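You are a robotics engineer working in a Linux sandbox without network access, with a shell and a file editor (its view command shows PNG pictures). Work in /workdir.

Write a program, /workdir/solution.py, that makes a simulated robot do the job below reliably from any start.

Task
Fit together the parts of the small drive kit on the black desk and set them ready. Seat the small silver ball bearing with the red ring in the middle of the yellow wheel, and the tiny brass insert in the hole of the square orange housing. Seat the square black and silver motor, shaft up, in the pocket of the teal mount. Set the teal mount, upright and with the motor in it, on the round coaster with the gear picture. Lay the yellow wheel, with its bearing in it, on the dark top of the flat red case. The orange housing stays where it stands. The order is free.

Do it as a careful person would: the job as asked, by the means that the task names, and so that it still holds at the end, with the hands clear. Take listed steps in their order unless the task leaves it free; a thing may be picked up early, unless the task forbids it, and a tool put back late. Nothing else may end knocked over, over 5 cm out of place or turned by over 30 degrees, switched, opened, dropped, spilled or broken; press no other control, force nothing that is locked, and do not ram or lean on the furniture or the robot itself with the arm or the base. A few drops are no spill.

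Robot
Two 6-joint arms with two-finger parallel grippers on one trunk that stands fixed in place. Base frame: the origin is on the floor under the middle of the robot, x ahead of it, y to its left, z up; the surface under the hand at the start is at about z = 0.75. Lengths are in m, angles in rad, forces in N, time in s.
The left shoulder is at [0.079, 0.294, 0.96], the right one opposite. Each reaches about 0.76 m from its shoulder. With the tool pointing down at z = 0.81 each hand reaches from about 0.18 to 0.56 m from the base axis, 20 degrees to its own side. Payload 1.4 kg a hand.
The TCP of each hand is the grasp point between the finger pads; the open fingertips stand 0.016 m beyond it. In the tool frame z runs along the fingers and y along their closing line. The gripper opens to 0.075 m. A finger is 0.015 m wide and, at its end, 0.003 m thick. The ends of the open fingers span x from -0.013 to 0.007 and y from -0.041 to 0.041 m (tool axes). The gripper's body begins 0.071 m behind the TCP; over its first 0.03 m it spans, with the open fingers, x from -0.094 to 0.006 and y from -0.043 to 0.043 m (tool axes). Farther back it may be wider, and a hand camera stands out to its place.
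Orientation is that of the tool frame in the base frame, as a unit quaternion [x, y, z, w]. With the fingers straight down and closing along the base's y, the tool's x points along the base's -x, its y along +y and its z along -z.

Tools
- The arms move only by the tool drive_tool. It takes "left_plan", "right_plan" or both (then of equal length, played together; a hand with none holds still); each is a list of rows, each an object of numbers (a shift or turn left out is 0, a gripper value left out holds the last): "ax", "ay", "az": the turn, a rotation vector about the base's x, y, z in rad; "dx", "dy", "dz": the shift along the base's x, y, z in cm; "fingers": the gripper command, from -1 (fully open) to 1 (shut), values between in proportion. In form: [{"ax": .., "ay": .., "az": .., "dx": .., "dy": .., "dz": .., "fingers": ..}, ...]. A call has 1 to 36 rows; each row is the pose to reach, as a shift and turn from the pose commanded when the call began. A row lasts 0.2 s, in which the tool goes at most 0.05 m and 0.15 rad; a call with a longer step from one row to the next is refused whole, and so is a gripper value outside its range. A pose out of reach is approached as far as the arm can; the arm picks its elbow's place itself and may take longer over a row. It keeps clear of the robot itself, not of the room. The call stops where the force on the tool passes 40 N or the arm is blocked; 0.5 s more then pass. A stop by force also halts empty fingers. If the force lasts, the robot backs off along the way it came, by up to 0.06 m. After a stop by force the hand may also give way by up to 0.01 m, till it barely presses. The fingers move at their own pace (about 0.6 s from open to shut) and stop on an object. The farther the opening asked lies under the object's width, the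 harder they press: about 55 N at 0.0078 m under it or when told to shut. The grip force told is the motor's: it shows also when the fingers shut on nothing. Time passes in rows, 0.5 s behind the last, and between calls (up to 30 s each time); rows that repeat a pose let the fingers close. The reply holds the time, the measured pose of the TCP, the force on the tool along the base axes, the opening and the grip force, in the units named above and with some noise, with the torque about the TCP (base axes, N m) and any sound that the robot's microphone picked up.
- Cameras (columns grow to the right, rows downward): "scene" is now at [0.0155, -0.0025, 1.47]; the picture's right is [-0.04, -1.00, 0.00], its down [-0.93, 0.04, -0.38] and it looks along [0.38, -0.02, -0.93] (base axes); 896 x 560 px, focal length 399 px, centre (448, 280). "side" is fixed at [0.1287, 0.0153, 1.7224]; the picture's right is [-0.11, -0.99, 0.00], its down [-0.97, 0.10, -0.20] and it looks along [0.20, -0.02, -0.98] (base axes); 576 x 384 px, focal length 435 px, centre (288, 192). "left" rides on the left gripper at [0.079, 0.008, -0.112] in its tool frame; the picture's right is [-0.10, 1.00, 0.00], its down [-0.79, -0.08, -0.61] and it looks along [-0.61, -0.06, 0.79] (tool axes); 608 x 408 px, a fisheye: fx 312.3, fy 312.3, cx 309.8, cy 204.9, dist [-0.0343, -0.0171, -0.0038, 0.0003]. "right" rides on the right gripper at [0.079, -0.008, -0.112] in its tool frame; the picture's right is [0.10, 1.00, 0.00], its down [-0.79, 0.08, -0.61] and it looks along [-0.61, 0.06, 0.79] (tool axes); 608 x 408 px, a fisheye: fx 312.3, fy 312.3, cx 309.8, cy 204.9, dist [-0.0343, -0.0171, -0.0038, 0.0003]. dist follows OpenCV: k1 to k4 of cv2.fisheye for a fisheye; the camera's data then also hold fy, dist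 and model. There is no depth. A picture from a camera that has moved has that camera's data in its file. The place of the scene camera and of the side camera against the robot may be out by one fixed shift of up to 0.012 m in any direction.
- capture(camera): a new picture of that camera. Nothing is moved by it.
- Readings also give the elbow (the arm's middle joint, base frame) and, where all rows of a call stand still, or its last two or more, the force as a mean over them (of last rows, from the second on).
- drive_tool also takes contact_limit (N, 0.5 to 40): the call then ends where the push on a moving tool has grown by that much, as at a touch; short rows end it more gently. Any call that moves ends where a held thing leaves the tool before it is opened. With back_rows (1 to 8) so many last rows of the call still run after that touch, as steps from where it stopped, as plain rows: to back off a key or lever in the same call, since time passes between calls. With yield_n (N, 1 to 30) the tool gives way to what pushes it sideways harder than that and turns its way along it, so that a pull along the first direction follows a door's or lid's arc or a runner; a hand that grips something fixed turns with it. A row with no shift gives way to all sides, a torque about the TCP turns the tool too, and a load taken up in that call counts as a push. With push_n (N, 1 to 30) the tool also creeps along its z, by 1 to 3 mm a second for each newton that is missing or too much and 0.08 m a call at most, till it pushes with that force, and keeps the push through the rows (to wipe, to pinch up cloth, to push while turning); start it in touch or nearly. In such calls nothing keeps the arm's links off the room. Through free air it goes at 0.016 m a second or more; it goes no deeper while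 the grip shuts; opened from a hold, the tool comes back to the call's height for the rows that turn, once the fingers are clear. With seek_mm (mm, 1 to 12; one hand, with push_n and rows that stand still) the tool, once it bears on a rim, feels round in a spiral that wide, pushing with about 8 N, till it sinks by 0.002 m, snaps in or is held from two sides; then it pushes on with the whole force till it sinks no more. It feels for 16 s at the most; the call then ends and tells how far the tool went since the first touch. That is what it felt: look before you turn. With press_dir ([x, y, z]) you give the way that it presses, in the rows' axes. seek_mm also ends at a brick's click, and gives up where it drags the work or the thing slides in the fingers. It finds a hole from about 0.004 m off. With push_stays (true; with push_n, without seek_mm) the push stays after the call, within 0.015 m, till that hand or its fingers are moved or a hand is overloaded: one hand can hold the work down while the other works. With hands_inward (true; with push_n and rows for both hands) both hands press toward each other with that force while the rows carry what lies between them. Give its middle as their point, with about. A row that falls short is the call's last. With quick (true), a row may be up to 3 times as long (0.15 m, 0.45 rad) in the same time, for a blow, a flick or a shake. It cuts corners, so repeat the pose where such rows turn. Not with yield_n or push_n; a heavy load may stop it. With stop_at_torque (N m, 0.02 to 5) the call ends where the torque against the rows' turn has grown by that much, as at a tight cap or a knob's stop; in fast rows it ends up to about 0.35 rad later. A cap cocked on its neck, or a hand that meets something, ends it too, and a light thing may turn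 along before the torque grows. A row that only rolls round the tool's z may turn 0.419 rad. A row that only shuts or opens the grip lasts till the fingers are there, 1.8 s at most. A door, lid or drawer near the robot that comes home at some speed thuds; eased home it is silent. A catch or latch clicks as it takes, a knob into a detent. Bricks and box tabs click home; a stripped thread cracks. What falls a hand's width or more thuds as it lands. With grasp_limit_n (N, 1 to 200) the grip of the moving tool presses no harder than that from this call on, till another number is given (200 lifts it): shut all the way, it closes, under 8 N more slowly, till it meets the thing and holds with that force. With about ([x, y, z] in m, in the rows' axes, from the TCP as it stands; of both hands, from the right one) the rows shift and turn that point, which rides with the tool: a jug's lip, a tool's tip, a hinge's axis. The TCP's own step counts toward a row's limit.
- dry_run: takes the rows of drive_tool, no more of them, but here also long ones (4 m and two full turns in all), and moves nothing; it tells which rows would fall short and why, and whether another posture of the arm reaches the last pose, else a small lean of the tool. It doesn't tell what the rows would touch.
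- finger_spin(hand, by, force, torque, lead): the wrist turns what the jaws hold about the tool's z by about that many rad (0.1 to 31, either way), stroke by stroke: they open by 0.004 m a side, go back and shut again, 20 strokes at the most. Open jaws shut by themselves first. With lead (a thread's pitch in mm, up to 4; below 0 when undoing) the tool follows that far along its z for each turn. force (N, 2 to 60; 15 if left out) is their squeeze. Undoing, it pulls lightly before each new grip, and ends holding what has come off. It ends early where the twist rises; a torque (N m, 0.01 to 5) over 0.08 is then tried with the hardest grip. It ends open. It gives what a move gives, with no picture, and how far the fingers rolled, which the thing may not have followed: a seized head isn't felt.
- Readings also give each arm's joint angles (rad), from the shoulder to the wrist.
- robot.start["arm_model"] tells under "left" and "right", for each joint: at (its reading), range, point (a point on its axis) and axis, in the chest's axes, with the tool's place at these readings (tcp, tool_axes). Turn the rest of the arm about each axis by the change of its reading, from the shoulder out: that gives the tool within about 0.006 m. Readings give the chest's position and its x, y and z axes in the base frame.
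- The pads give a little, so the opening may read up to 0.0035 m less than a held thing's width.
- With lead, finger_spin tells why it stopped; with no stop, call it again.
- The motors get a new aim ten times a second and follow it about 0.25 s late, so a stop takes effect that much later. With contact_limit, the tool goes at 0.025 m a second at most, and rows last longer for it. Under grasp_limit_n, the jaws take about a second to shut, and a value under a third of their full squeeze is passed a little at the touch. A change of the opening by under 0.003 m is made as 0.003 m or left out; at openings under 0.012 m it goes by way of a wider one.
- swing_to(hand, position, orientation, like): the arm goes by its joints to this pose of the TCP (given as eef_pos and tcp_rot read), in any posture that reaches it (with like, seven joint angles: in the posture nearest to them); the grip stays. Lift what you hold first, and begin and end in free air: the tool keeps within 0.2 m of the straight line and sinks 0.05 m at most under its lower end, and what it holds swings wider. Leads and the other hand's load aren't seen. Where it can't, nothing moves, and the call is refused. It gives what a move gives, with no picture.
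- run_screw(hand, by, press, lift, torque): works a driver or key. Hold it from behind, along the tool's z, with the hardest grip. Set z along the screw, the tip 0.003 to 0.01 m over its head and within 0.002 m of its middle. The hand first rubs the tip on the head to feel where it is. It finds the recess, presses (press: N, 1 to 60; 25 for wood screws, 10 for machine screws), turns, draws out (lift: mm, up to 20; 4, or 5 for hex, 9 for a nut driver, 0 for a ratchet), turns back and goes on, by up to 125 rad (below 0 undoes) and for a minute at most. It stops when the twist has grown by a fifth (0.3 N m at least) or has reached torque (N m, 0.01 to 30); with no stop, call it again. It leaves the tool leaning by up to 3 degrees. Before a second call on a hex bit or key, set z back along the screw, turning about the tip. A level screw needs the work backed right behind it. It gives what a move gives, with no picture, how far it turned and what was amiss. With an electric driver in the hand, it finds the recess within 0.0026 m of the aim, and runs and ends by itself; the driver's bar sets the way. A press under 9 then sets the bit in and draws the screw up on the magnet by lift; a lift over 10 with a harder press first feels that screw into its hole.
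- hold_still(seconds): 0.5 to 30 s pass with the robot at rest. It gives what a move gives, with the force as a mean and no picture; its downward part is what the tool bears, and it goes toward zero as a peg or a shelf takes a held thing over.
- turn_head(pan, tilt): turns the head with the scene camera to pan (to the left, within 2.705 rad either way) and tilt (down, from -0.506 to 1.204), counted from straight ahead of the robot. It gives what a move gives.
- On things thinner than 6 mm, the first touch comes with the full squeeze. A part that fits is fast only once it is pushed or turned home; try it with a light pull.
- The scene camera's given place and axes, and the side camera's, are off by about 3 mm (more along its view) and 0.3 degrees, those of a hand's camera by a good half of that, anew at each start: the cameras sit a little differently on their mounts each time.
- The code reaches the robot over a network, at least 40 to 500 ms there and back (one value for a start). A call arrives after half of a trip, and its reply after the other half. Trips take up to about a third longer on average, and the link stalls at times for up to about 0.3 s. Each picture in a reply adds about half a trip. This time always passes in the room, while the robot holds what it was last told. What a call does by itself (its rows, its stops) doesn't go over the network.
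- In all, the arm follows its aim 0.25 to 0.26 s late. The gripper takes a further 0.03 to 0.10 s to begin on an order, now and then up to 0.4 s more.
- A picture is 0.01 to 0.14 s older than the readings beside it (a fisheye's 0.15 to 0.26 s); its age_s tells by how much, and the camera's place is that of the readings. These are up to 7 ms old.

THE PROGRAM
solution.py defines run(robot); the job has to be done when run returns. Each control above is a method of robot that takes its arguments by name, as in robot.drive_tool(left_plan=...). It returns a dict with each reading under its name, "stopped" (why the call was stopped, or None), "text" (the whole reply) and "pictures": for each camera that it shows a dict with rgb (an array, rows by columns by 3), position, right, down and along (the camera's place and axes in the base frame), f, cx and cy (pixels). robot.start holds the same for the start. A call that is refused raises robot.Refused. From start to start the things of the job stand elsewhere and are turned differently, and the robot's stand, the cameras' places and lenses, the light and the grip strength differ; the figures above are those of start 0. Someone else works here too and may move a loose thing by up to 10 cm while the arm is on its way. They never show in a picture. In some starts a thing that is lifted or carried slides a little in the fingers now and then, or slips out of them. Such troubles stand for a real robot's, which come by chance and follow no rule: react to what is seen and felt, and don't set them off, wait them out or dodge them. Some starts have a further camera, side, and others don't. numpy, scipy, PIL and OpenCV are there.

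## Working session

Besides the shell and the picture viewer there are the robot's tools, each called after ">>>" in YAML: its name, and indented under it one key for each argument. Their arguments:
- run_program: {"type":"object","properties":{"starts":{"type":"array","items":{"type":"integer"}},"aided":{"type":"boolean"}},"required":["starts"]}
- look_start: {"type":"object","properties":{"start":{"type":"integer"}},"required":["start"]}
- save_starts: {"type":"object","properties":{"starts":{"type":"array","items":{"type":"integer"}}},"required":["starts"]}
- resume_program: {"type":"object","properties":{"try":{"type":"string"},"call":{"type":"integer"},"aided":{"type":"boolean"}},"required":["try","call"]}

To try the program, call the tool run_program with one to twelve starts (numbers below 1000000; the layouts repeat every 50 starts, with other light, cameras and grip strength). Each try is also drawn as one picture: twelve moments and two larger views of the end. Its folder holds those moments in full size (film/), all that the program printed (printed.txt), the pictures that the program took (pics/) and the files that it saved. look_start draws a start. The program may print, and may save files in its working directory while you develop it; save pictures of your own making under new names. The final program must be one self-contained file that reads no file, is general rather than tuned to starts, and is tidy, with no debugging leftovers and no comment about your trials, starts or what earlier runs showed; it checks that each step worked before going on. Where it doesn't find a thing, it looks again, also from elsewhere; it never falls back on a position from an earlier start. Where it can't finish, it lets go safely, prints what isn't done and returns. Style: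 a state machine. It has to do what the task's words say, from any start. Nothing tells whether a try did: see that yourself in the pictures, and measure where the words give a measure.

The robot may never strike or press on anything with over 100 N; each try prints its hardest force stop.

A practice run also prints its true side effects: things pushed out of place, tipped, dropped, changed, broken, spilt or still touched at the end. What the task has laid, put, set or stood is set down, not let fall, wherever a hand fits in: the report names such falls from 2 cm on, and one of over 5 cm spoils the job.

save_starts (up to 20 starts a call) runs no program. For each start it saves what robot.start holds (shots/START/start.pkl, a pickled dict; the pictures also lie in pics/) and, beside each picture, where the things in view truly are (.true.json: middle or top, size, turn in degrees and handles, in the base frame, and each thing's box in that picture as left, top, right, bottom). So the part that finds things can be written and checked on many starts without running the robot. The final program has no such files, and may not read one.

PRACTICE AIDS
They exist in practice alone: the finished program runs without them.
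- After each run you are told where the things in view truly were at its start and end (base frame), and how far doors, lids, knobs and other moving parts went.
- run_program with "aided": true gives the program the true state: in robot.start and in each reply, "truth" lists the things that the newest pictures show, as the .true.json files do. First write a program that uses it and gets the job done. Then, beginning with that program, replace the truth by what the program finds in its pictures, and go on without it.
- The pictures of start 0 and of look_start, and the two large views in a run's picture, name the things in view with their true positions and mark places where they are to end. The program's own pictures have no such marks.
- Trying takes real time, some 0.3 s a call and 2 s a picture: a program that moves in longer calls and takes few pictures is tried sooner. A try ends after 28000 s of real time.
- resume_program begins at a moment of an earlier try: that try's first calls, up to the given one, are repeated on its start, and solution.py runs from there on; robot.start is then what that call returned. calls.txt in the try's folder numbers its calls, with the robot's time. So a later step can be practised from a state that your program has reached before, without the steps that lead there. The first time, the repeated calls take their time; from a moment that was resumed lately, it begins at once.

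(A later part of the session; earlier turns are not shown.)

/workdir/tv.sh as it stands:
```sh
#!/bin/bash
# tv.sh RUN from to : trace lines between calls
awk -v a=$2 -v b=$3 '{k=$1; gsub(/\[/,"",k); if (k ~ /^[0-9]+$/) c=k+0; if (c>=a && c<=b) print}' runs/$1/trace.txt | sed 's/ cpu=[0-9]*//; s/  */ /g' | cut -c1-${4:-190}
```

>>> run_program:
  starts: [101,103,110,120]
  aided: true

```text
start 101: the program ran to its end; ended at 232 s after 120 calls; force stops 0; side effects: none; picture: runs/028_start101/film.png
truly, at the start (base frame, m): ball bearing middle [0.381, 0.158, 0.753], turned -143.0 degrees; idler wheel middle [0.341, 0.227, 0.758], turned -157.0 degrees; threaded insert middle [0.473, 0.23, 0.754], turned 56.0 degrees; sensor housing middle [0.439, 0.089, 0.762], turned -99.0 degrees; stepper motor middle [0.514, -0.122, 0.78], turned 21.0 degrees; motor mount middle [0.327, -0.011, 0.762], turned -33.0 degrees; coaster middle [0.504, -0.025, 0.754], turned 100.0 degrees; memory card case middle [0.572, 0.115, 0.76], turned 3.0 degrees; mouse mat middle [0.482, 0.47, 0.751], turned -48.0 degrees; computer mouse middle [0.52, 0.51, 0.771], turned -40.0 degrees; marker pen middle [0.728, 0.127, 0.845], turned 0.0 degrees; marker pen middle [0.728, 0.093, 0.835], turned 0.0 degrees; marker pen middle [0.762, 0.127, 0.85], turned 0.0 degrees; pen cup middle [0.745, 0.11, 0.802], turned 0.0 degrees; upright monitor power button middle [0.77, 0.258, 0.809], slid to -0.0 (shut 0.0, open 0.002); marker pen middle [0.762, 0.093, 0.84], turned 0.0 degrees
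truly, at the end (base frame, m): ball bearing middle [0.381, 0.158, 0.753], turned -143.0 degrees; idler wheel middle [0.341, 0.227, 0.758], turned -157.0 degrees; threaded insert middle [0.473, 0.23, 0.754], turned 56.0 degrees; sensor housing middle [0.439, 0.089, 0.762], turned -99.0 degrees; stepper motor middle [0.341, -0.027, 0.805], turned 143.0 degrees; motor mount middle [0.326, -0.011, 0.762], turned -35.0 degrees; coaster middle [0.504, -0.025, 0.754], turned 100.0 degrees; memory card case middle [0.572, 0.115, 0.76], turned 3.0 degrees; mouse mat middle [0.482, 0.47, 0.751], turned -48.0 degrees; computer mouse middle [0.52, 0.51, 0.771], turned -40.0 degrees; small printer print head middle [0.56, -0.455, 0.778], slid to 0.0 (shut -0.135, open 0.005); small printer arm middle [0.581, -0.46, 0.777], slid to -0.0003 (shut -0.112, open 0.08); keyboard enter key middle [0.292, 0.758, 0.772], slid to -0.0 (shut 0.0, open 0.002); keyboard escape key middle [0.318, 0.788, 0.772], slid to -0.0 (shut 0.0, open 0.002); round sign middle [0.5, -0.385, 0.626], turned -90.0 degrees
truly, parts that move: upright monitor power button slides from 0 (shut) to 2 (open) mm: -0 at the start, -0 to -0 on the way, -0 at the end; wide monitor power button slides from 0 (shut) to 2 (open) mm: -0 at the start, -0 to -0 on the way, -0 at the end; small printer print head slides from -135 (shut) to 5 (open) mm: 0 at the start, 0 to 0 on the way, 0 at the end; small printer arm slides from -112 (shut) to 80 (open) mm: -0.3 at the start, -0.3 to -0.3 on the way, -0.3 at the end; small printer start button slides from 0 (shut) to 2 (open) mm: -0 at the start, -0 to -0 on the way, -0 at the end; small printer bed slides from -10 (shut) to 120 (open) mm: -0 at the start, -0 to -0 on the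 way, -0 at the end; keyboard enter key slides from 0 (shut) to 2 (open) mm: -0 at the start, -0 to -0 on the way, -0 at the end; keyboard escape key slides from 0 (shut) to 2 (open) mm: -0 at the start, -0 to -0 on the way, -0 at the end
drop 29 [-22.  -3.  37.] -> [ 15. -16.  55.] [0.042, 0.042, 0.06] 0 mount z 0.762
Not done: the motor is not in the mount.

start 103: the program ran to its end; ended at 230 s after 145 calls; force stops 0; side effects: none; picture: runs/028_start103/film.png
truly, at the start (base frame, m): ball bearing middle [0.398, 0.228, 0.753], turned -125.0 degrees; idler wheel middle [0.265, 0.12, 0.758], turned -179.0 degrees; threaded insert middle [0.412, 0.072, 0.754], turned 157.0 degrees; sensor housing middle [0.344, 0.12, 0.762], turned 73.0 degrees; stepper motor middle [0.348, -0.175, 0.78], turned -79.0 degrees; motor mount middle [0.304, -0.016, 0.762], turned 172.0 degrees; coaster middle [0.45, -0.041, 0.754], turned 68.0 degrees; memory card case middle [0.539, 0.186, 0.76], turned -170.0 degrees; mouse mat middle [0.432, 0.47, 0.751], turned -48.0 degrees; computer mouse middle [0.47, 0.51, 0.771], turned -40.0 degrees; marker pen middle [0.678, 0.127, 0.845], turned 0.0 degrees; marker pen middle [0.678, 0.093, 0.835], turned 0.0 degrees; marker pen middle [0.712, 0.127, 0.85], turned 0.0 degrees; pen cup middle [0.695, 0.11, 0.802], turned 0.0 degrees; moon lamp middle [0.685, -0.085, 0.893], turned -60.0 degrees; marker pen middle [0.712, 0.093, 0.84], turned 0.0 degrees
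truly, at the end (base frame, m): ball bearing middle [0.398, 0.228, 0.753], turned -125.0 degrees; idler wheel middle [0.265, 0.12, 0.758], turned -179.0 degrees; threaded insert middle [0.412, 0.072, 0.754], turned 157.0 degrees; sensor housing middle [0.344, 0.12, 0.762], turned 73.0 degrees; stepper motor middle [0.305, -0.103, 0.771], turned -147.0 degrees; motor mount middle [0.305, -0.016, 0.762], turned 174.0 degrees; coaster middle [0.45, -0.041, 0.754], turned 68.0 degrees; memory card case middle [0.539, 0.186, 0.76], turned -170.0 degrees; mouse mat middle [0.432, 0.47, 0.751], turned -48.0 degrees; computer mouse middle [0.47, 0.51, 0.771], turned -40.0 degrees; small printer print head middle [0.51, -0.455, 0.778], slid to 0.0 (shut -0.135, open 0.005); small printer arm middle [0.531, -0.46, 0.777], slid to -0.0003 (shut -0.112, open 0.08); wide monitor power button middle [0.597, 0.621, 0.924], slid to -0.0 (shut 0.0, open 0.002); round sign middle [0.45, -0.385, 0.626], turned -90.0 degrees; small printer start button middle [0.41, -0.498, 0.604], slid to -0.0 (shut 0.0, open 0.002); small printer bed middle [0.454, -0.385, 0.619], slid to -0.0 (shut -0.01, open 0.12)
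truly, parts that move: wide monitor power button slides from 0 (shut) to 2 (open) mm: -0 at the start, -0 to -0 on the way, -0 at the end; small printer print head slides from -135 (shut) to 5 (open) mm: 0 at the start, 0 to 0 on the way, 0 at the end; small printer arm slides from -112 (shut) to 80 (open) mm: -0.3 at the start, -0.3 to -0.3 on the way, -0.3 at the end; small printer bed slides from -10 (shut) to 120 (open) mm: -0 at the start, -0 to -0 on the way, -0 at the end; small printer start button slides from 0 (shut) to 2 (open) mm: -0 at the start, -0 to -0 on the way, -0 at the end; moon lamp power button slides from 0 (shut) to 2 (open) mm: -0 at the start, -0 to -0 on the way, -0 at the end; upright monitor power button slides from 0 (shut) to 2 (open) mm: -0 at the start, -0 to -0 on the way, -0 at the end
drop 27 [-20.  51.  38.] -> [ 14. -54.  30.] [0.042, 0.042, 0.06] 0 mount z 0.762
drop 57 [-7. 12. 39.] -> [  6. -10.  55.] [0.042, 0.042, 0.06] 0 mount z 0.762
drop 84 [-13.  26.  39.] -> [ 13. -30.  55.] [0.042, 0.042, 0.06] 2 mount z 0.762
Not done: the motor is not in the mount.

start 110: the program ran to its end; ended at 289 s after 180 calls; force stops 0; side effects: none; picture: runs/028_start110/film.png
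truly, at the start (base frame, m): ball bearing middle [0.439, 0.159, 0.753], turned 109.0 degrees; idler wheel middle [0.333, 0.166, 0.758], turned 49.0 degrees; threaded insert middle [0.44, 0.01, 0.754], turned -68.0 degrees; sensor housing middle [0.447, 0.094, 0.762], turned -85.0 degrees; stepper motor middle [0.446, -0.138, 0.78], turned -125.0 degrees; motor mount middle [0.335, -0.047, 0.762], turned -59.0 degrees; coaster middle [0.517, -0.028, 0.754], turned -85.0 degrees; memory card case middle [0.579, 0.11, 0.76], turned -164.0 degrees; mouse mat middle [0.482, 0.42, 0.751], turned -48.0 degrees; computer mouse middle [0.52, 0.46, 0.771], turned -40.0 degrees; marker pen middle [0.728, 0.077, 0.845], turned 0.0 degrees; marker pen middle [0.728, 0.043, 0.835], turned 0.0 degrees
truly, at the end (base frame, m): ball bearing middle [0.439, 0.159, 0.753], turned 109.0 degrees; idler wheel middle [0.333, 0.166, 0.758], turned 49.0 degrees; threaded insert middle [0.44, 0.01, 0.754], turned -68.0 degrees; sensor housing middle [0.447, 0.094, 0.762], turned -85.0 degrees; stepper motor middle [0.309, -0.015, 0.792], turned -144.0 degrees; motor mount middle [0.313, -0.022, 0.762], turned -54.0 degrees; coaster middle [0.517, -0.028, 0.754], turned -85.0 degrees; memory card case middle [0.579, 0.11, 0.76], turned -164.0 degrees; mouse mat middle [0.482, 0.42, 0.751], turned -48.0 degrees; computer mouse middle [0.52, 0.46, 0.771], turned -40.0 degrees; keyboard enter key middle [0.292, 0.708, 0.772], slid to -0.0 (shut 0.0, open 0.002); small printer print head middle [0.56, -0.505, 0.778], slid to 0.0 (shut -0.135, open 0.005); keyboard escape key middle [0.318, 0.738, 0.772], slid to -0.0 (shut 0.0, open 0.002); small printer arm middle [0.581, -0.51, 0.777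], slid to -0.0003 (shut -0.112, open 0.08); keyboard middle [0.222, 0.76, 0.762], turned -41.0 degrees; wide monitor power button middle [0.647, 0.571, 0.924], slid to -0.0 (shut 0.0, open 0.002)
truly, parts that move: keyboard enter key slides from 0 (shut) to 2 (open) mm: -0 at the start, -0 to -0 on the way, -0 at the end; keyboard escape key slides from 0 (shut) to 2 (open) mm: -0 at the start, -0 to -0 on the way, -0 at the end; keyboard space key slides from 0 (shut) to 2 (open) mm: -0 at the start, -0 to -0 on the way, -0 at the end; wide monitor power button slides from 0 (shut) to 2 (open) mm: -0 at the start, -0 to -0 on the way, -0 at the end; small printer print head slides from -135 (shut) to 5 (open) mm: 0 at the start, 0 to 0 on the way, 0 at the end; small printer arm slides from -112 (shut) to 80 (open) mm: -0.3 at the start, -0.3 to -0.3 on the way, -0.3 at the end; moon lamp power button slides from 0 (shut) to 2 (open) mm: -0 at the start, -0 to -0 on the way, -0 at the end; small printer bed slides from -10 (shut) to 120 (open) mm: -0 at the start, -0 to -0 on the way, -0 at the end
drop 26 [-54. -19.  38.] -> [ 74. -75.  30.] [0.042, 0.042, 0.06] 0 mount z 0.762
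drop 54 [-23.  -6.  37.] -> [ 20. -10.  55.] [0.042, 0.042, 0.06] 0 mount z 0.762
drop 115 [-7. -2. 39.] -> [-4.  7. 42.] [0.042, 0.042, 0.06] 31 mount z 0.762
Not done: the motor is not in the mount.

start 120: the program ran to its end; ended at 472 s after 280 calls; force stops 0; side effects: none; picture: runs/028_start120/film.png
truly, at the start (base frame, m): ball bearing middle [0.557, 0.108, 0.753], turned -84.0 degrees; idler wheel middle [0.442, 0.203, 0.758], turned -83.0 degrees; threaded insert middle [0.486, 0.045, 0.754], turned 165.0 degrees; sensor housing middle [0.367, 0.126, 0.762], turned -166.0 degrees; stepper motor middle [0.486, -0.068, 0.78], turned 50.0 degrees; motor mount middle [0.387, -0.046, 0.762], turned 126.0 degrees; coaster middle [0.6, 0.03, 0.754], turned 0.0 degrees; memory card case middle [0.57, 0.197, 0.76], turned 177.0 degrees; mouse mat middle [0.532, 0.47, 0.751], turned -48.0 degrees; computer mouse middle [0.57, 0.51, 0.771], turned -40.0 degrees
truly, at the end (base frame, m): ball bearing middle [0.557, 0.108, 0.753], turned -84.0 degrees; idler wheel middle [0.442, 0.203, 0.758], turned -83.0 degrees; threaded insert middle [0.486, 0.045, 0.754], turned 165.0 degrees; sensor housing middle [0.367, 0.126, 0.762], turned -166.0 degrees; stepper motor middle [0.385, -0.045, 0.79], turned 35.0 degrees; motor mount middle [0.388, -0.054, 0.762], turned 125.0 degrees; coaster middle [0.6, 0.03, 0.754], turned 0.0 degrees; memory card case middle [0.57, 0.197, 0.76], turned 177.0 degrees; mouse mat middle [0.532, 0.47, 0.751], turned -48.0 degrees; computer mouse middle [0.57, 0.51, 0.771], turned -40.0 degrees; keyboard enter key middle [0.342, 0.758, 0.772], slid to -0.0 (shut 0.0, open 0.002); small printer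 print head middle [0.61, -0.455, 0.778], slid to 0.0 (shut -0.135, open 0.005); keyboard escape key middle [0.368, 0.788, 0.772], slid to -0.0 (shut 0.0, open 0.002); small printer arm middle [0.631, -0.46, 0.777], slid to -0.0003 (shut -0.112, open 0.08)
truly, parts that move: keyboard enter key slides from 0 (shut) to 2 (open) mm: -0 at the start, -0 to -0 on the way, -0 at the end; keyboard escape key slides from 0 (shut) to 2 (open) mm: -0 at the start, -0 to -0 on the way, -0 at the end; small printer print head slides from -135 (shut) to 5 (open) mm: 0 at the start, 0 to 0 on the way, 0 at the end; small printer arm slides from -112 (shut) to 80 (open) mm: -0.3 at the start, -0.3 to -0.3 on the way, -0.3 at the end; moon lamp power button slides from 0 (shut) to 2 (open) mm: -0 at the start, -0 to -0 on the way, -0 at the end; small printer bed slides from -10 (shut) to 120 (open) mm: -0 at the start, -0 to -0 on the way, -0 at the end; upright monitor power button slides from 0 (shut) to 2 (open) mm: -0 at the start, -0 to -0 on the way, -0 at the end
drop 30 [-13.  -9.  36.] -> [-3.  9. 40.] [0.042, 0.042, 0.06] 50 mount z 0.762
Not done: the motor is not in the mount.
```

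```bash
cd /workdir; ./tv.sh 028_start101 28 62 150 | grep -v "follow\|grip \|choose"; echo; ./tv.sh 028_start103 84 100 150 | grep -v "choose"
```

```text
[29 t=43] recover motor
[29 t=43] seek motor
 33 right coa mou hou bea
 search motor 0.18 [470.0 -34.5 754.7] true [341.0 -27.0 805.0]
 search motor 0.44 [356.8 -23.4 775.0] true [341.0 -27.0 805.0]
 search motor 0.07 [340.6 -9.9 755.0] true [341.0 -27.0 805.0]
 35 right coa mou hou bea
 search motor 0.38 [371.3 -25.5 750.0] true [341.0 -27.0 805.0]
 search motor 0.50 [356.3 -22.1 775.0] true [341.0 -27.0 805.0]
 search motor 0.00 [329.0 -3.7 755.0] true [341.0 -27.0 805.0]
[35 t=51] survey motor
 37 scene coa mou whe hou cas bea ins
 search motor 0.82 [368.0 -23.9 750.0] true [341.0 -27.0 805.0]
 37 scene coa mou whe hou cas mot bea ins
[37 t=57] approach motor left tilt 0 head 323 cost 1.02 -> mount
 39 left coa mou hou cas !MOT bea | tip-p [-4.5 3.7 89.9] fs [-0.9 -0.1 -1.6]
[39 t=64] seek motor
 43 left coa mou hou cas bea
 search motor 0.30 [365.2 -28.6 750.0] true [341.0 -27.0 805.0]
 search motor 0.20 [355.6 -22.1 775.0] true [341.0 -27.0 805.0]
 search motor 0.00 [333.2 0.4 755.0] true [341.0 -27.0 805.0]
 46 left coa mou hou cas bea ins
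 search motor 0.27 [371.4 -15.6 750.0] true [341.0 -27.0 805.0]
 search motor 0.51 [355.6 -21.7 775.0] true [341.0 -27.0 805.0]
 search motor 0.00 [350.1 -21.3 755.0] true [341.0 -27.0 805.0]
[46 t=73] survey motor
 48 scene coa mou whe hou cas bea ins
 search motor 0.79 [367.4 -24.3 750.0] true [341.0 -27.0 805.0]
 48 scene coa mou whe hou cas mot bea ins
[48 t=80] approach motor left tilt 0 head 323 cost 1.04 -> mount
 50 left coa mou hou cas !MOT bea | tip-p [-2.7 -1.9 93.4] fs [-1.2 -0.2 -0.3]
[50 t=86] seek motor
 53 left coa mou hou cas bea
 search motor 0.31 [363.6 -27.5 750.0] true [341.0 -27.0 805.0]
 search motor 0.48 [355.4 -21.8 775.0] true [341.0 -27.0 805.0]
 search motor 0.00 [332.4 0.8 755.0] true [341.0 -27.0 805.0]
 55 left coa mou hou cas bea ins
 search motor 0.19 [374.9 -24.7 750.0] true [341.0 -27.0 805.0]
 search motor 0.53 [355.3 -21.7 775.0] true [341.0 -27.0 805.0]
 search motor 0.00 [349.2 -20.8 755.0] true [341.0 -27.0 805.0]
[55 t=93] survey motor
 57 scene coa mou whe hou cas bea ins
 search motor 0.80 [367.2 -24.3 750.0] true [341.0 -27.0 805.0]
 57 scene coa mou whe hou cas mot bea ins
[57 t=99] approach motor left tilt 8 head 323 cost 1.19 -> mount
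 59 left coa mou hou cas !MOT | tip-p [-1.0 0.7 94.5] fs [-1.2 -0.2 -0.3]
[59 t=105] seek motor
 62 left coa mou hou cas
 search motor 0.31 [362.5 -34.8 750.0] true [341.0 -27.0 805.0]
 search motor 0.34 [352.7 -26.1 775.0] true [341.0 -27.0 805.0]
 search motor 0.00 [331.8 1.3 755.0] true [341.0 -27.0 805.0]

[84 t=122] recover motor
[84 t=122] seek motor
 85 grip [62.0] went [-0.6 0.4 0.1] F[0.6 0.2 -0.4] w 61.6
 86 follow n5 err [-1.1 -2.5 -1.0] went [-1.0 -2.4 30.6] F[0.7 0.3 -2.5] w 61.6
 87 grip [75.0] went [-0.0 -0.3 0.2] F[1.0 2.0 -0.5] w 74.5
 88 right coa mou whe hou
 search motor 0.12 [317.9 -91.1 750.0] true [305.0 -103.0 771.0]
 search motor 0.04 [243.3 -27.7 775.0] true [305.0 -103.0 771.0]
 search motor 0.00 [303.9 -23.0 755.0] true [305.0 -103.0 771.0]
 89 follow n8 err [-1.4 1.0 2.1] went [-91.3 26.3 2.2] F[2.5 4.4 -0.3] w 74.5
 90 right coa mou whe hou
 search motor 0.20 [191.5 -61.5 750.0] true [305.0 -103.0 771.0]
 search motor 0.12 [376.2 -53.0 775.0] true [305.0 -103.0 771.0]
 search motor 0.00 [295.8 -25.5 755.0] true [305.0 -103.0 771.0]
[90 t=130] survey motor
 91 follow n21 err [0.9 1.1 2.1] went [25.1 -415.6 123.9] F[2.8 -1.0 2.0] w 74.5
 92 scene coa mou whe hou cas bea ins
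 search motor 0.41 [199.7 -307.6 750.0] true [305.0 -103.0 771.0]
[92 t=136] look_around motor
 93 side coa mou whe hou cas bea ins
 search motor 0.25 [509.5 -240.4 750.0] true [305.0 -103.0 771.0]
 95 scene coa mou whe hou cas bea ins
 search motor 0.23 [201.5 235.8 750.0] true [305.0 -103.0 771.0]
 97 scene coa mou whe hou cas bea ins
 search motor 0.32 [198.2 -319.2 750.0] true [305.0 -103.0 771.0]
 99 scene coa mou whe hou cas bea ins
 search motor 0.30 [255.1 -211.2 750.0] true [305.0 -103.0 771.0]
 100 follow n13 err [-2.1 -2.2 0.4] went [44.3 -225.4 -101.8] F[-0.8 0.5 1.2] w 74.7
```

```bash
cd /workdir && ls && wc -l src/*.py
```

```text
V.pkl
a6.py
ba.py
build.py
cal.py
cam.py
cases.py
crop.py
dev.py
devtail.py
e1.py
e10.py
e11.py
e12.py
e13.py
e14.py
e2.py
e3.py
e4.py
e5.py
ed.py
em.py
em2.py
exp.sh
fing.py
g1.py
g2.py
good_012.py
held.py
instr.py
j2.py
j3.py
j4.py
j5.py
j6.py
j7.py
joints.py
kin.py
l1.py
l2.py
l3.py
lg.py
m1.py
m10.py
m11.py
m12.pkl
m12.py
m13.pkl
m13.py
m14.py
m2.py
m3.py
m4.py
m5.pkl
m5.py
m6.py
m7.py
m8.py
m9.py
motor_cases.pkl
p1.py
p2.py
p3.py
p4.py
p5.py
p6.py
p7.py
p8.py
pic.py
pics
prog.py
q1.py
q10.py
q11.py
q12.py
q13.py
q14.py
q15.py
q2.py
q3.py
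q4.py
q5.py
q6.py
q7.py
q8.py
q9.py
r11.sh
replay.py
runs
shots
show.py
snap.py
solution.py
src
src_012
src_015
src_016
src_018
src_023
src_025
src_026
src_028
src_old007
start0
summ.py
sv.py
t10.py
t11.py
t12.py
t13.py
t14.py
t15.py
t16.py
t2.py
t3.py
t4.py
t5.py
t6.py
t7.py
t8.py
t9.py
t_search.py
tr.py
tv.sh
v
vis.py
x1.py
x2.py
x3.py
x4.py
x5.py
x6.py
x7.py
x8.py
x9.py
z.py
  150 src/a_geometry.py
  197 src/b_things.py
  184 src/c_view.py
  159 src/d_arm.py
  339 src/e_world.py
  179 src/f_plan.py
  524 src/g_job.py
 1732 total
```

```bash
cd /workdir && cat src/g_job.py
```

```text
# ------------------------------------------------------------------------------- the job

class Job:
    """The state machine. Each state is a method that returns the next state."""

    PARK = {"left": (0.25, 0.42, 0.98), "right": (0.25, -0.42, 0.98)}
    WORK = Level(np.array([0.41, 0.0, DESK]), 0.33)
    MIDDLE = np.array([0.38, 0.0, DESK])
    HEAD_TILT = 1.05
    TRIES, GRASPS, LOWERINGS, STOPS = 10, 4, 12, 15

    def __init__(self, robot):
        self.robot = robot
        self.arms = {side: Arm(robot, side) for side in SIDES}
        self.world = World(self.arms)
        self.planner = Planner(self.world)
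        self.checked, self.doubted, self.parked, self.shifted = set(), set(), set(), set()
        self.wrong = {name: [] for name in SHAPES}
        self.tries = dict.fromkeys(GRIPS, 0)
        self.step = self.plan = self.arm = self.view = self.yaw = self.origin = None
        self.grasps, self.lowerings, self.inspections, self.stops = 0, 0, 0, []
        self.bias, self.gauged = np.zeros(3), False

    def run(self):
        state = self.begin
        while state:
            try:
                state = state()
            except (Stopped, self.robot.Refused) as stop:
                self.stops.append(str(stop))
                state = self.recover if len(self.stops) < 2 * self.STOPS else self.report

    # Knowing.

    def undone(self):
        return [step for step in STEPS if step.part not in self.checked or self.world.parent[step.part] != step.host]

    def due(self):
        """The steps whose turn has come."""
        known, undone = self.world.known(), self.undone()
        return [step for step in undone if step.part in known and step.host in known
                and self.tries[step.part] < self.TRIES and all(other.host != step.part for other in undone)]

    def missing(self):
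        return [name for name in SHAPES if self.world.parent[name] == LOST]

    def held(self):
        return self.step is not None and self.world.parent[self.step.part] in SIDES

    def gripping(self):
        return -4.5 * MM < self.arm.opening - GRIPS[self.step.part].width < 2 * MM

    def hand(self):
        return self.world.pose(self.arm.side)

    def hold(self):
        return self.world.relative(self.arm.side, self.step.part)

    def in_target(self):
        """The part's foot against the middle of the place that it goes to."""
        return (self.world.pose(self.step.part) - self.planner.target(self.step))[:3, 3]

    def in_place(self):
        offset = self.in_target()
        return abs(offset[2] - self.step.seat) < 1 * MM + self.step.play and np.hypot(*offset[:2]) < 1 * MM + 3 * self.step.play

    # Seeing.

    def capture(self, camera):
        """A picture that was taken at rest."""
        for _ in range(3):
            view = View(camera, self.robot.capture(camera=camera)["pictures"][camera])
            if camera not in SIDES or self.arms[camera].at_rest(view):
                break
            self.arms[camera].read(self.robot.hold_still(seconds=0.5))
        return view

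    def look(self, camera=None, view=None):
        """Takes in a picture; tells for each thing in plain view whether it is where it was."""
        camera, world = camera or self.arm.side, self.world
        self.view = view or self.capture(camera)
        if camera in SIDES and self.held():
            world.allow_sliding(self.view, self.step.part)
        elif camera in SIDES:
            self.arms[camera].find_fingers(self.view)
        for name in world.known():
            if world.parent[name] not in SIDES:
                world.loosen(name, (0.1 * MM, 0.1 * MM, 0, 0, 0, 0.002))
        sight = world.observe(self.view)
        if camera in SIDES:
            if not self.shows(sight, None):
                world.jolt(camera)
                sight = world.observe(self.view)
            self.doubted = {name for name in SHAPES if not sight.get(name, name not in self.doubted)}
        return sight

    def shows(self, sight, name):
        """Whether a thing, or what rides on it, was seen in its place."""
        return any(sight.get(member) for member in self.world.family(name))

    def find(self, name, near=None):
        """Searches the last picture for a thing, all over the desk or near a place."""
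        desk = self.WORK if near is None else Level(np.r_[near[:2], DESK], 0.13)
        finds = [self.world.search(self.view, name, level, self.wrong[name]) for level in [desk] + self.world.levels(name, near)]
        scores = [score - 0.05 * (k > 0) for k, (score, _) in enumerate(finds)]
        if max(scores) > (0.52 if self.view.camera in SIDES else 0.45):
            self.checked -= set(self.world.family(name))
            self.doubted.add(name)
            self.world.stand(name, finds[np.argmax(scores)][1])
            return True
        return False

    def rule_out(self, name, place):
        """Gives a thing up as lost, and searches for it at that place no more."""
        self.world.parent[name] = LOST
        self.wrong[name].append(place)

    def scan(self, camera):
        """Takes a picture and searches it for whatever is missing or no longer in its place."""
        sight, world = self.look(camera), self.world
        found = False
        if camera == "scene" and self.planner.lamp is None:
            self.planner.lamp = self.view.lamp()
        for name in SHAPES:
            if world.parent[name] == LOST:
                found |= not self.held() and self.find(name)
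            elif sight.get(name) is False and world.parent[name] not in (*SIDES, HOSTS.get(name, LOST)):
                if self.find(name, world.pose(name)[:3, 3]):
                    found = True
                elif len(self.parked) == len(SIDES) and not self.shows(sight, name):
                    world.parent[name] = LOST
                    found |= self.find(name)
        if found:
            world.observe(self.view)

    def viewpoints(self):
        """Brings one camera after another to bear on the desk."""
        if "side" in self.robot.start["pictures"]:
            yield "side"
        for pan, tilt in ((0.4, 1.1), (-0.4, 1.1), (0.0, self.HEAD_TILT)):
            self.robot.turn_head(pan=pan, tilt=tilt)
            yield "scene"
        for side, sign in zip(SIDES, (1, -1)):
            for x, y, tilt in ((0.3, 0.2, 0), (0.43, 0.2, 0.2), (0.43, 0.04, 0.2), (0.3, 0.04, 0)):
                self.travel(self.arms[side], frame(tool_axes(0, tilt), (x, sign * y, DESK + 0.13)))
                yield side
            self.park()

    # Moving.

    def travel(self, arm, goal):
        """A free move of the open hand above all the things."""
        self.arm = arm
        self.parked.discard(arm.side)
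        arm.follow(self.planner.swing(arm.side, goal), OPEN)

    def glide(self, *corners, pace=15 * MM):
        """A move along straight lines that starts and ends gently."""
        corners = [self.hand(), *corners]
        lengths = [remoteness(a, b) for a, b in zip(corners, corners[1:])]
        poses = np.vstack([between(a, b, 1 + int(length / (0.5 * MM))) for a, b, length in zip(corners, corners[1:], lengths)])
        share = eased(2 + math.ceil(sum(lengths) / pace))
        self.arm.follow(self.world.joints(self.arm.side, poses[np.rint(share * (len(poses) - 1)).astype(int)], self.arm.q)[0])

    def error(self, goal):
        """The way from the fingertips, or the held part's foot, to their place at a goal."""
        point = np.linalg.inv(self.hold())[:3, 3] if self.held() else TIP
        return mapped(goal, point)[0] - mapped(self.hand(), point)[0]

    def steer(self, goal, play, slack):
        """Comes to a goal to within play sideways and slack in height; soft joints may need some tries."""
        goal = self.world.hand(self.arm.side, self.world.joints(self.arm.side, goal, self.arm.q)[0])
        bias = np.zeros(3)
        for attempt in range(6):
            error = self.error(goal)
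            beside = np.hypot(*error[:2]) > play or np.linalg.norm(turn_between(self.hand(), goal)) > 0.04
            if not beside and abs(error[2]) < slack:
                return
            if attempt and not beside and -6 * MM < error[2] < 0:
                self.arm.nudge(error[2] * UP)
            else:
                self.glide(shifted(goal, bias))
                bias += 0.4 * np.clip(self.error(goal), -4 * MM, 4 * MM)

    def touch_down(self, floor, depth):
        """Lowers the held part till it bears lightly on a floor of that height, or sinks depth below it."""
        stalled = 0.0
        for _ in range(16):
            start = self.in_target()
            height = start[2] - floor
            if height < -depth or stalled > (4 * MM if height < 2 * MM else 14 * MM):
                return
            sink = np.clip(height + 2.5 * MM, 2.5 * MM, 6 * MM)
            self.arm.nudge(-sink * UP)
            gone = start - self.in_target()
            stalled = stalled + sink - gone[2] + np.hypot(*gone[:2]) if gone[2] < 0.4 * sink else 0.0

    def feel(self):
        """Where the held part's foot is in its host, which the touch may have shifted."""
        self.world.loosen(self.step.host, (0.5 * MM, 0.5 * MM, 0, 0, 0, 0.01))
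        self.look()
        return self.in_target()

    def draw_back(self, offset, trust):
        """Lifts the held part off the rim, and learns from the height at which it met it; gives the next state."""
        self.world.slide_along_sight(self.step.part, self.arm.side, trust * (self.step.mouth - offset[2]))
        self.glide(shifted(self.hand(), 10 * MM * UP))
        self.world.loosen(self.step.host, (1.5 * MM, 1.5 * MM, 0, 0, 0, 0.02))
        self.lowerings += 1
        return self.align if self.lowerings < self.LOWERINGS else self.put_down

    def rise(self):
        """Goes straight up until the fingertips are above all the things."""
        hand = self.hand()
        lack = DESK + HOVER - mapped(hand, TIP)[0, 2]
        if lack > 4 * MM:
            self.glide(shifted(hand, lack * UP))

    def park(self):
        for side in SIDES:
            if side not in self.parked:
                self.arm = self.arms[side]
                self.rise()
                self.travel(self.arm, frame(tool_axes(0, 0), self.PARK[side]))
                self.parked.add(side)

    def visit(self, place):
        """Takes a hand's camera to a new view of a place."""
        self.rise()
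        views = {side: self.planner.viewpoint(side, place) for side in SIDES}
        side = min(SIDES, key=lambda side: views[side][0] + 0.5 * (side in self.parked))
        if views[side][0] < math.inf:
            if side != self.arm.side:
                self.park()
            self.travel(self.arms[side], views[side][1])

    def over_part(self, height):
        """The tool pose that grips the part, raised by height."""
        part, heading = self.world.pose(self.step.part), self.plan.heading
        if SHAPES[self.step.part].period:
            heading += wrapped(yaw_of(part) - heading, math.pi / 2)
        return self.planner.grasp(self.arm.side, part, heading, self.plan.tilt, GRIPS[self.step.part].tips + height)

    def over_host(self, height):
        """The tool pose that holds the part upright with its foot that high in the host."""
        target, yaw = self.planner.target(self.step), self.yaw
        if keyed(self.step):
            yaw += wrapped(yaw_of(target) - yaw, math.pi / 2)
        return upright(target[:3, 3] + height * UP + self.bias, yaw) @ self.hold()

    # States.

    def begin(self):
        """Finds the things, and learns from the first pictures where the hands truly are."""
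        self.robot.turn_head(pan=0.0, tilt=self.HEAD_TILT)
        self.park()
        self.scan("scene")
        for side, arm in self.arms.items():
            posture, arm.q = arm.q, arm.rest
            self.look(side, View(side, self.robot.start["pictures"][side]))
            arm.q = posture
        return self.look_around if self.missing() or self.planner.lamp is None else self.choose

    def survey(self):
        """With the hands out of the way, finds whatever is new or has been moved."""
        self.park()
        self.scan("scene")
        return self.look_around if self.missing() else self.choose

    def look_around(self):
        """Searches from other viewpoints; at last it doubts the places that it has ruled out."""
        for camera in self.viewpoints():
            self.scan(camera)
            if not self.missing() and self.planner.lamp is not None:
                break
        self.park()
        self.robot.turn_head(pan=0.0, tilt=self.HEAD_TILT)
        ruled_out = [name for name in self.missing() if self.wrong[name]]
        for name in ruled_out:
            self.wrong[name].clear()
        return self.survey if ruled_out else self.choose

    def choose(self):
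        """Takes the first step whose turn has come and that a hand can do."""
        world, planner = self.world, self.planner
        if not self.due() or len(self.stops) > self.STOPS:
            return self.report
        places = {name: world.pose(name)[:3, 3] for name in world.known() if world.parent[name] is None}
        planner.ground += [place for name, place in places.items() if name not in self.doubted]
        planner.back = max(place[0] for place in places.values()) + 0.06 if planner.lamp is None else planner.lamp[0] - 0.045
        for self.step in self.due():
            placed = self.in_place()
            self.plan = None if placed else planner.plan(self.step)
            if placed or self.plan:
                self.tries[self.step.part] += 1
                return self.check if placed else self.approach
        return self.inspect if self.doubted & set(places) else self.make_way

    def inspect(self):
        """No step can be done as things seem to stand: looks closely at one that is in doubt."""
        name = next(name for name in self.world.known() if name in self.doubted and self.world.parent[name] is None)
        place = self.world.pose(name)[:3, 3]
        self.visit(place + SHAPES[name].top * UP)
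        if self.look().get(name) is False and self.inspections < self.TRIES:
            self.rule_out(name, place)
        self.inspections += 1
        self.doubted.discard(name)
        return self.survey if self.inspections < 2 * self.TRIES else self.make_way

    def make_way(self):
        """Takes a part or host that no hand can serve where it stands to a better spot."""
        for name in (name for step in self.due() for name in step[:2] if name in GRIPS and name not in self.shifted):
            for self.step in self.planner.to_desk(name, self.MIDDLE):
                self.plan = self.planner.plan(self.step)
                if self.plan:
                    self.shifted.add(name)
                    return self.approach
        return self.report

    def approach(self):
        """Comes down to just over the part, picture by picture."""
        if self.plan.side != self.arm.side:
            self.park()
        self.arm, part = self.arms[self.plan.side], self.step.part
        self.travel(self.arm, self.over_part(HOVER - GRIPS[part].tips))
        if not self.shows(self.look(), part):
            return self.seek
        self.arm.grip(approach_opening(part))
        top = SHAPES[part].top - GRIPS[part].tips
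        for height, play in ((top + 30 * MM, 4 * MM), (top + 7 * MM, 2 * MM)):
            self.steer(self.over_part(height), play, 3 * MM)
            if not self.shows(self.look(), part):
                return self.seek
        self.grasps = 0
        return self.close_in

    def close_in(self):
        """Brings the open fingers to both sides of the part."""
        leeway = GRIPS[self.step.part].leeway
        for _ in range(4):
            self.steer(self.over_part(0), 1.5 * MM, 0.6 * leeway)
            self.look()
            error = self.error(self.over_part(0))
            if np.hypot(*error[:2]) < 2 * MM and abs(error[2]) < 0.8 * leeway:
                break
        return self.grasp

    def seek(self):
        """The part is not where it should be: lets go, and searches round there from two sides."""
        part, world = self.step.part, self.world
        place = world.pose(part)[:3, 3]
        world.parent[part], self.arm.load = LOST, 0.0
        self.arm.grip(max(self.arm.opening, approach_opening(part)))
        self.rise()
        self.arm.grip(OPEN)
        for again in (False, True):
            if again:
                self.visit(np.r_[place[:2], DESK])
            self.look()
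            if self.find(part, place) and self.shows(world.observe(self.view), part):
                return self.survey
            world.parent[part] = LOST
        self.rule_out(part, place)
        return self.survey

    def grasp(self):
        """Shuts the fingers, which centre the part; takes it anew if they have come too high or low on it."""
        part, arm, world = self.step.part, self.arm, self.world
        self.origin, parent = world.pose(part)[:3, 3], world.parent[part]
        arm.grip(0)
        if not self.gripping():
            if self.tries[part] > 2:
                self.wrong[part].append(self.origin)
            return self.seek
        world.attach(part, arm.side)
        world.local[part][1, 3] = arm.finger_shift[1]
        world.loosen(part, (1 * MM, 1 * MM, 0.1 * MM, 0.02, 0.01, 0.03))
        self.look()
        world.slide_along_sight(part, arm.side, self.origin[2] - world.pose(part)[2, 3])
        self.grasps += 1
        if abs(self.error(self.over_part(0))[2]) > GRIPS[part].leeway and self.grasps < self.GRASPS:
            world.attach(part, parent)
            arm.grip(approach_opening(part))
            world.loosen(part, (1 * MM, 1 * MM, 0, 0, 0, 0.03))
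            return self.close_in
        self.checked -= set(world.family(part))
        self.lowerings, self.bias, self.gauged = 0, np.zeros(3), False
        arm.load = sum(GRIPS[name].weight for name in world.family(part))
        self.glide(shifted(self.hand(), 14 * MM * UP), pace=6 * MM)
        return self.carry

    def carry(self):
        """Takes the part on a low way to just over its place."""
        self.look()
        self.scan("scene")
        way = self.planner.way(self.arm.side, self.step, self.hold(), self.hand())
        if not way:
            return self.put_down
        self.yaw = way.yaw
        self.steer(way.corners[0], 6 * MM, 4 * MM)
        self.glide(*way.corners[1:], pace=10 * MM)
        return self.align

    def align(self):
        """Comes down to just over the mouth, picture by picture."""
        step = self.step
        for gap in (5, 4, 4, 4):
            if not self.look().get(step.host, step.host is None):
                return self.seek_host
            offset = self.in_target()
            aside = np.hypot(*offset[:2])
            if aside < 1 * MM + step.play and offset[2] < step.mouth + 7 * MM:
                break
            self.glide(self.over_host(step.mouth + gap * MM + min(aside, 8 * MM) / 2))
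        return self.gauge if 0 < step.mouth - step.seat < 5 * MM and not self.gauged else self.lower

    def seek_host(self):
        """The host is not where it was seen: searches for it with the part in hand."""
        host, place = self.step.host, self.world.pose(self.step.host)[:3, 3]
        self.lowerings += 1
        if not (self.find(host, place) and self.world.observe(self.view).get(host)):
            self.scan("scene")
        moved = np.linalg.norm(self.world.pose(host)[:3, 3] - place) > 1 * MM
        if self.lowerings < (self.LOWERINGS if moved else 3):
            return self.carry
        if self.tries[self.step.part] > 1:
            self.rule_out(host, place)
        return self.put_down

    def gauge(self):
        """Touches the rim of a shallow seat with the part, to tell later whether it has sunk in."""
        step = self.step
        self.steer(shifted(self.over_host(step.mouth + 3 * MM), 6 * MM * self.hand()[:3, 1]), 1.5 * MM, 2 * MM)
        self.touch_down(step.mouth, 4 * MM)
        offset = self.feel()
        self.gauged = 3 * MM < np.hypot(*offset[:2]) < 10 * MM
        return self.draw_back(offset, float(self.gauged))

    def lower(self):
        """Lets the part into the mouth; if it lands on the rim, learns from that and lifts it again."""
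        step = self.step
        self.glide(self.over_host(step.mouth + 1.5 * MM), self.over_host(max(step.seat, step.mouth - 1.5 * MM)), pace=3 * MM)
        if step.seat == step.mouth:
            return self.release
        self.touch_down(step.mouth, 2.5 * MM)
        offset, depth = self.feel(), step.mouth - self.planner.release_height(self.arm.side, step, self.hold())
        share = 0.45 if np.hypot(*offset[:2]) < 0.8 * step.play else 0.62
        if step.mouth - offset[2] > share * np.clip(depth, 2 * MM, 3.2 * MM):
            return self.release
        self.bias -= 0.3 * np.clip(offset, -2 * MM, 2 * MM) * (1 - UP)
        self.lowerings += 3 * (depth < 1.3 * MM)
        return self.draw_back(offset, 0.5)

    def put_down(self):
        """Turns to a spot on the desk, when the part can't be put in place as it is held."""
        part = self.step.part
        self.lowerings += 1
        for self.step in self.planner.to_desk(part, self.origin):
            if self.lowerings < 2 * self.LOWERINGS and self.planner.way(self.arm.side, self.step, self.hold(), self.hand()):
                return self.carry
        self.step = self.step._replace(spot=(*self.world.pose(part)[:2, 3], DESK))
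        self.yaw = yaw_of(self.world.pose(part))
        return self.align

    def release(self):
        """Sets the part right down, lets go and draws the fingers up."""
        step, arm = self.step, self.arm
        self.touch_down(self.planner.release_height(arm.side, step, self.hold()), 4 * MM)
        arm.load = 0.0
        arm.grip(release_opening(step.part))
        self.world.attach(step.part, step.host)
        self.glide(shifted(self.hand(), 20 * MM * UP), pace=8 * MM)
        return self.check

    def check(self):
        """Sees from two sides whether the part is home, and whether its rider still is."""
        step, world = self.step, self.world
        local = world.relative(step.part, step.host)
        world.put(step.part, upright((*local[:2, 3], step.spot[2] + step.seat), yaw_of(local)),
                  (2 * MM, 2 * MM, min(3 * MM, step.mouth - step.seat), 0.04, 0.04, 0.05), step.host)
        if step.host and world.parent[step.host] is None:
            world.loosen(step.host, (2 * MM, 2 * MM, 0, 0, 0, 0.04))
        world.loosen_riders(step.part)
        riders, seen = world.family(step.part)[1:], 0
        for attempt in range(3):
            if attempt or self.arm.side in self.parked:
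                self.visit(world.pose(step.part)[:3, 3] + SHAPES[step.part].top * UP)
            sight = self.look()
            self.checked.update(rider for rider in riders if sight.get(rider))
            seen += self.shows(sight, step.part)
            if seen == 2:
                break
        if not seen:
            return self.seek
        if self.in_place():
            self.checked.add(step.part)
        return self.survey

    def recover(self):
        """After a move that ended early: sees if the part is still held, and draws back."""
        if self.held() and (SLIP in self.stops[-1] or not self.gripping()):
            return self.seek
        self.planner.bumps.append(self.hand())
        self.glide(shifted(self.hand(), 20 * MM * UP))
        if not self.held():
            return self.survey
        return self.put_down if len(self.stops) > self.STOPS else self.carry

    def report(self):
        """Lets go, if it still holds something, clears the desk of the hands and tells how the job stands."""
        with contextlib.suppress(Stopped, self.robot.Refused):
            if self.held():
                self.arm.grip(release_opening(self.step.part))
            self.park()
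        undone = self.undone()
        for step in undone:
            print(f"Not done: the {step.part} is not {'in' if step.seat < step.mouth else 'on'} the {step.host}.")
        if not undone:
            print("The kit is fitted together and set ready.")
        return None


def run(robot):
    Job(robot).run()
```

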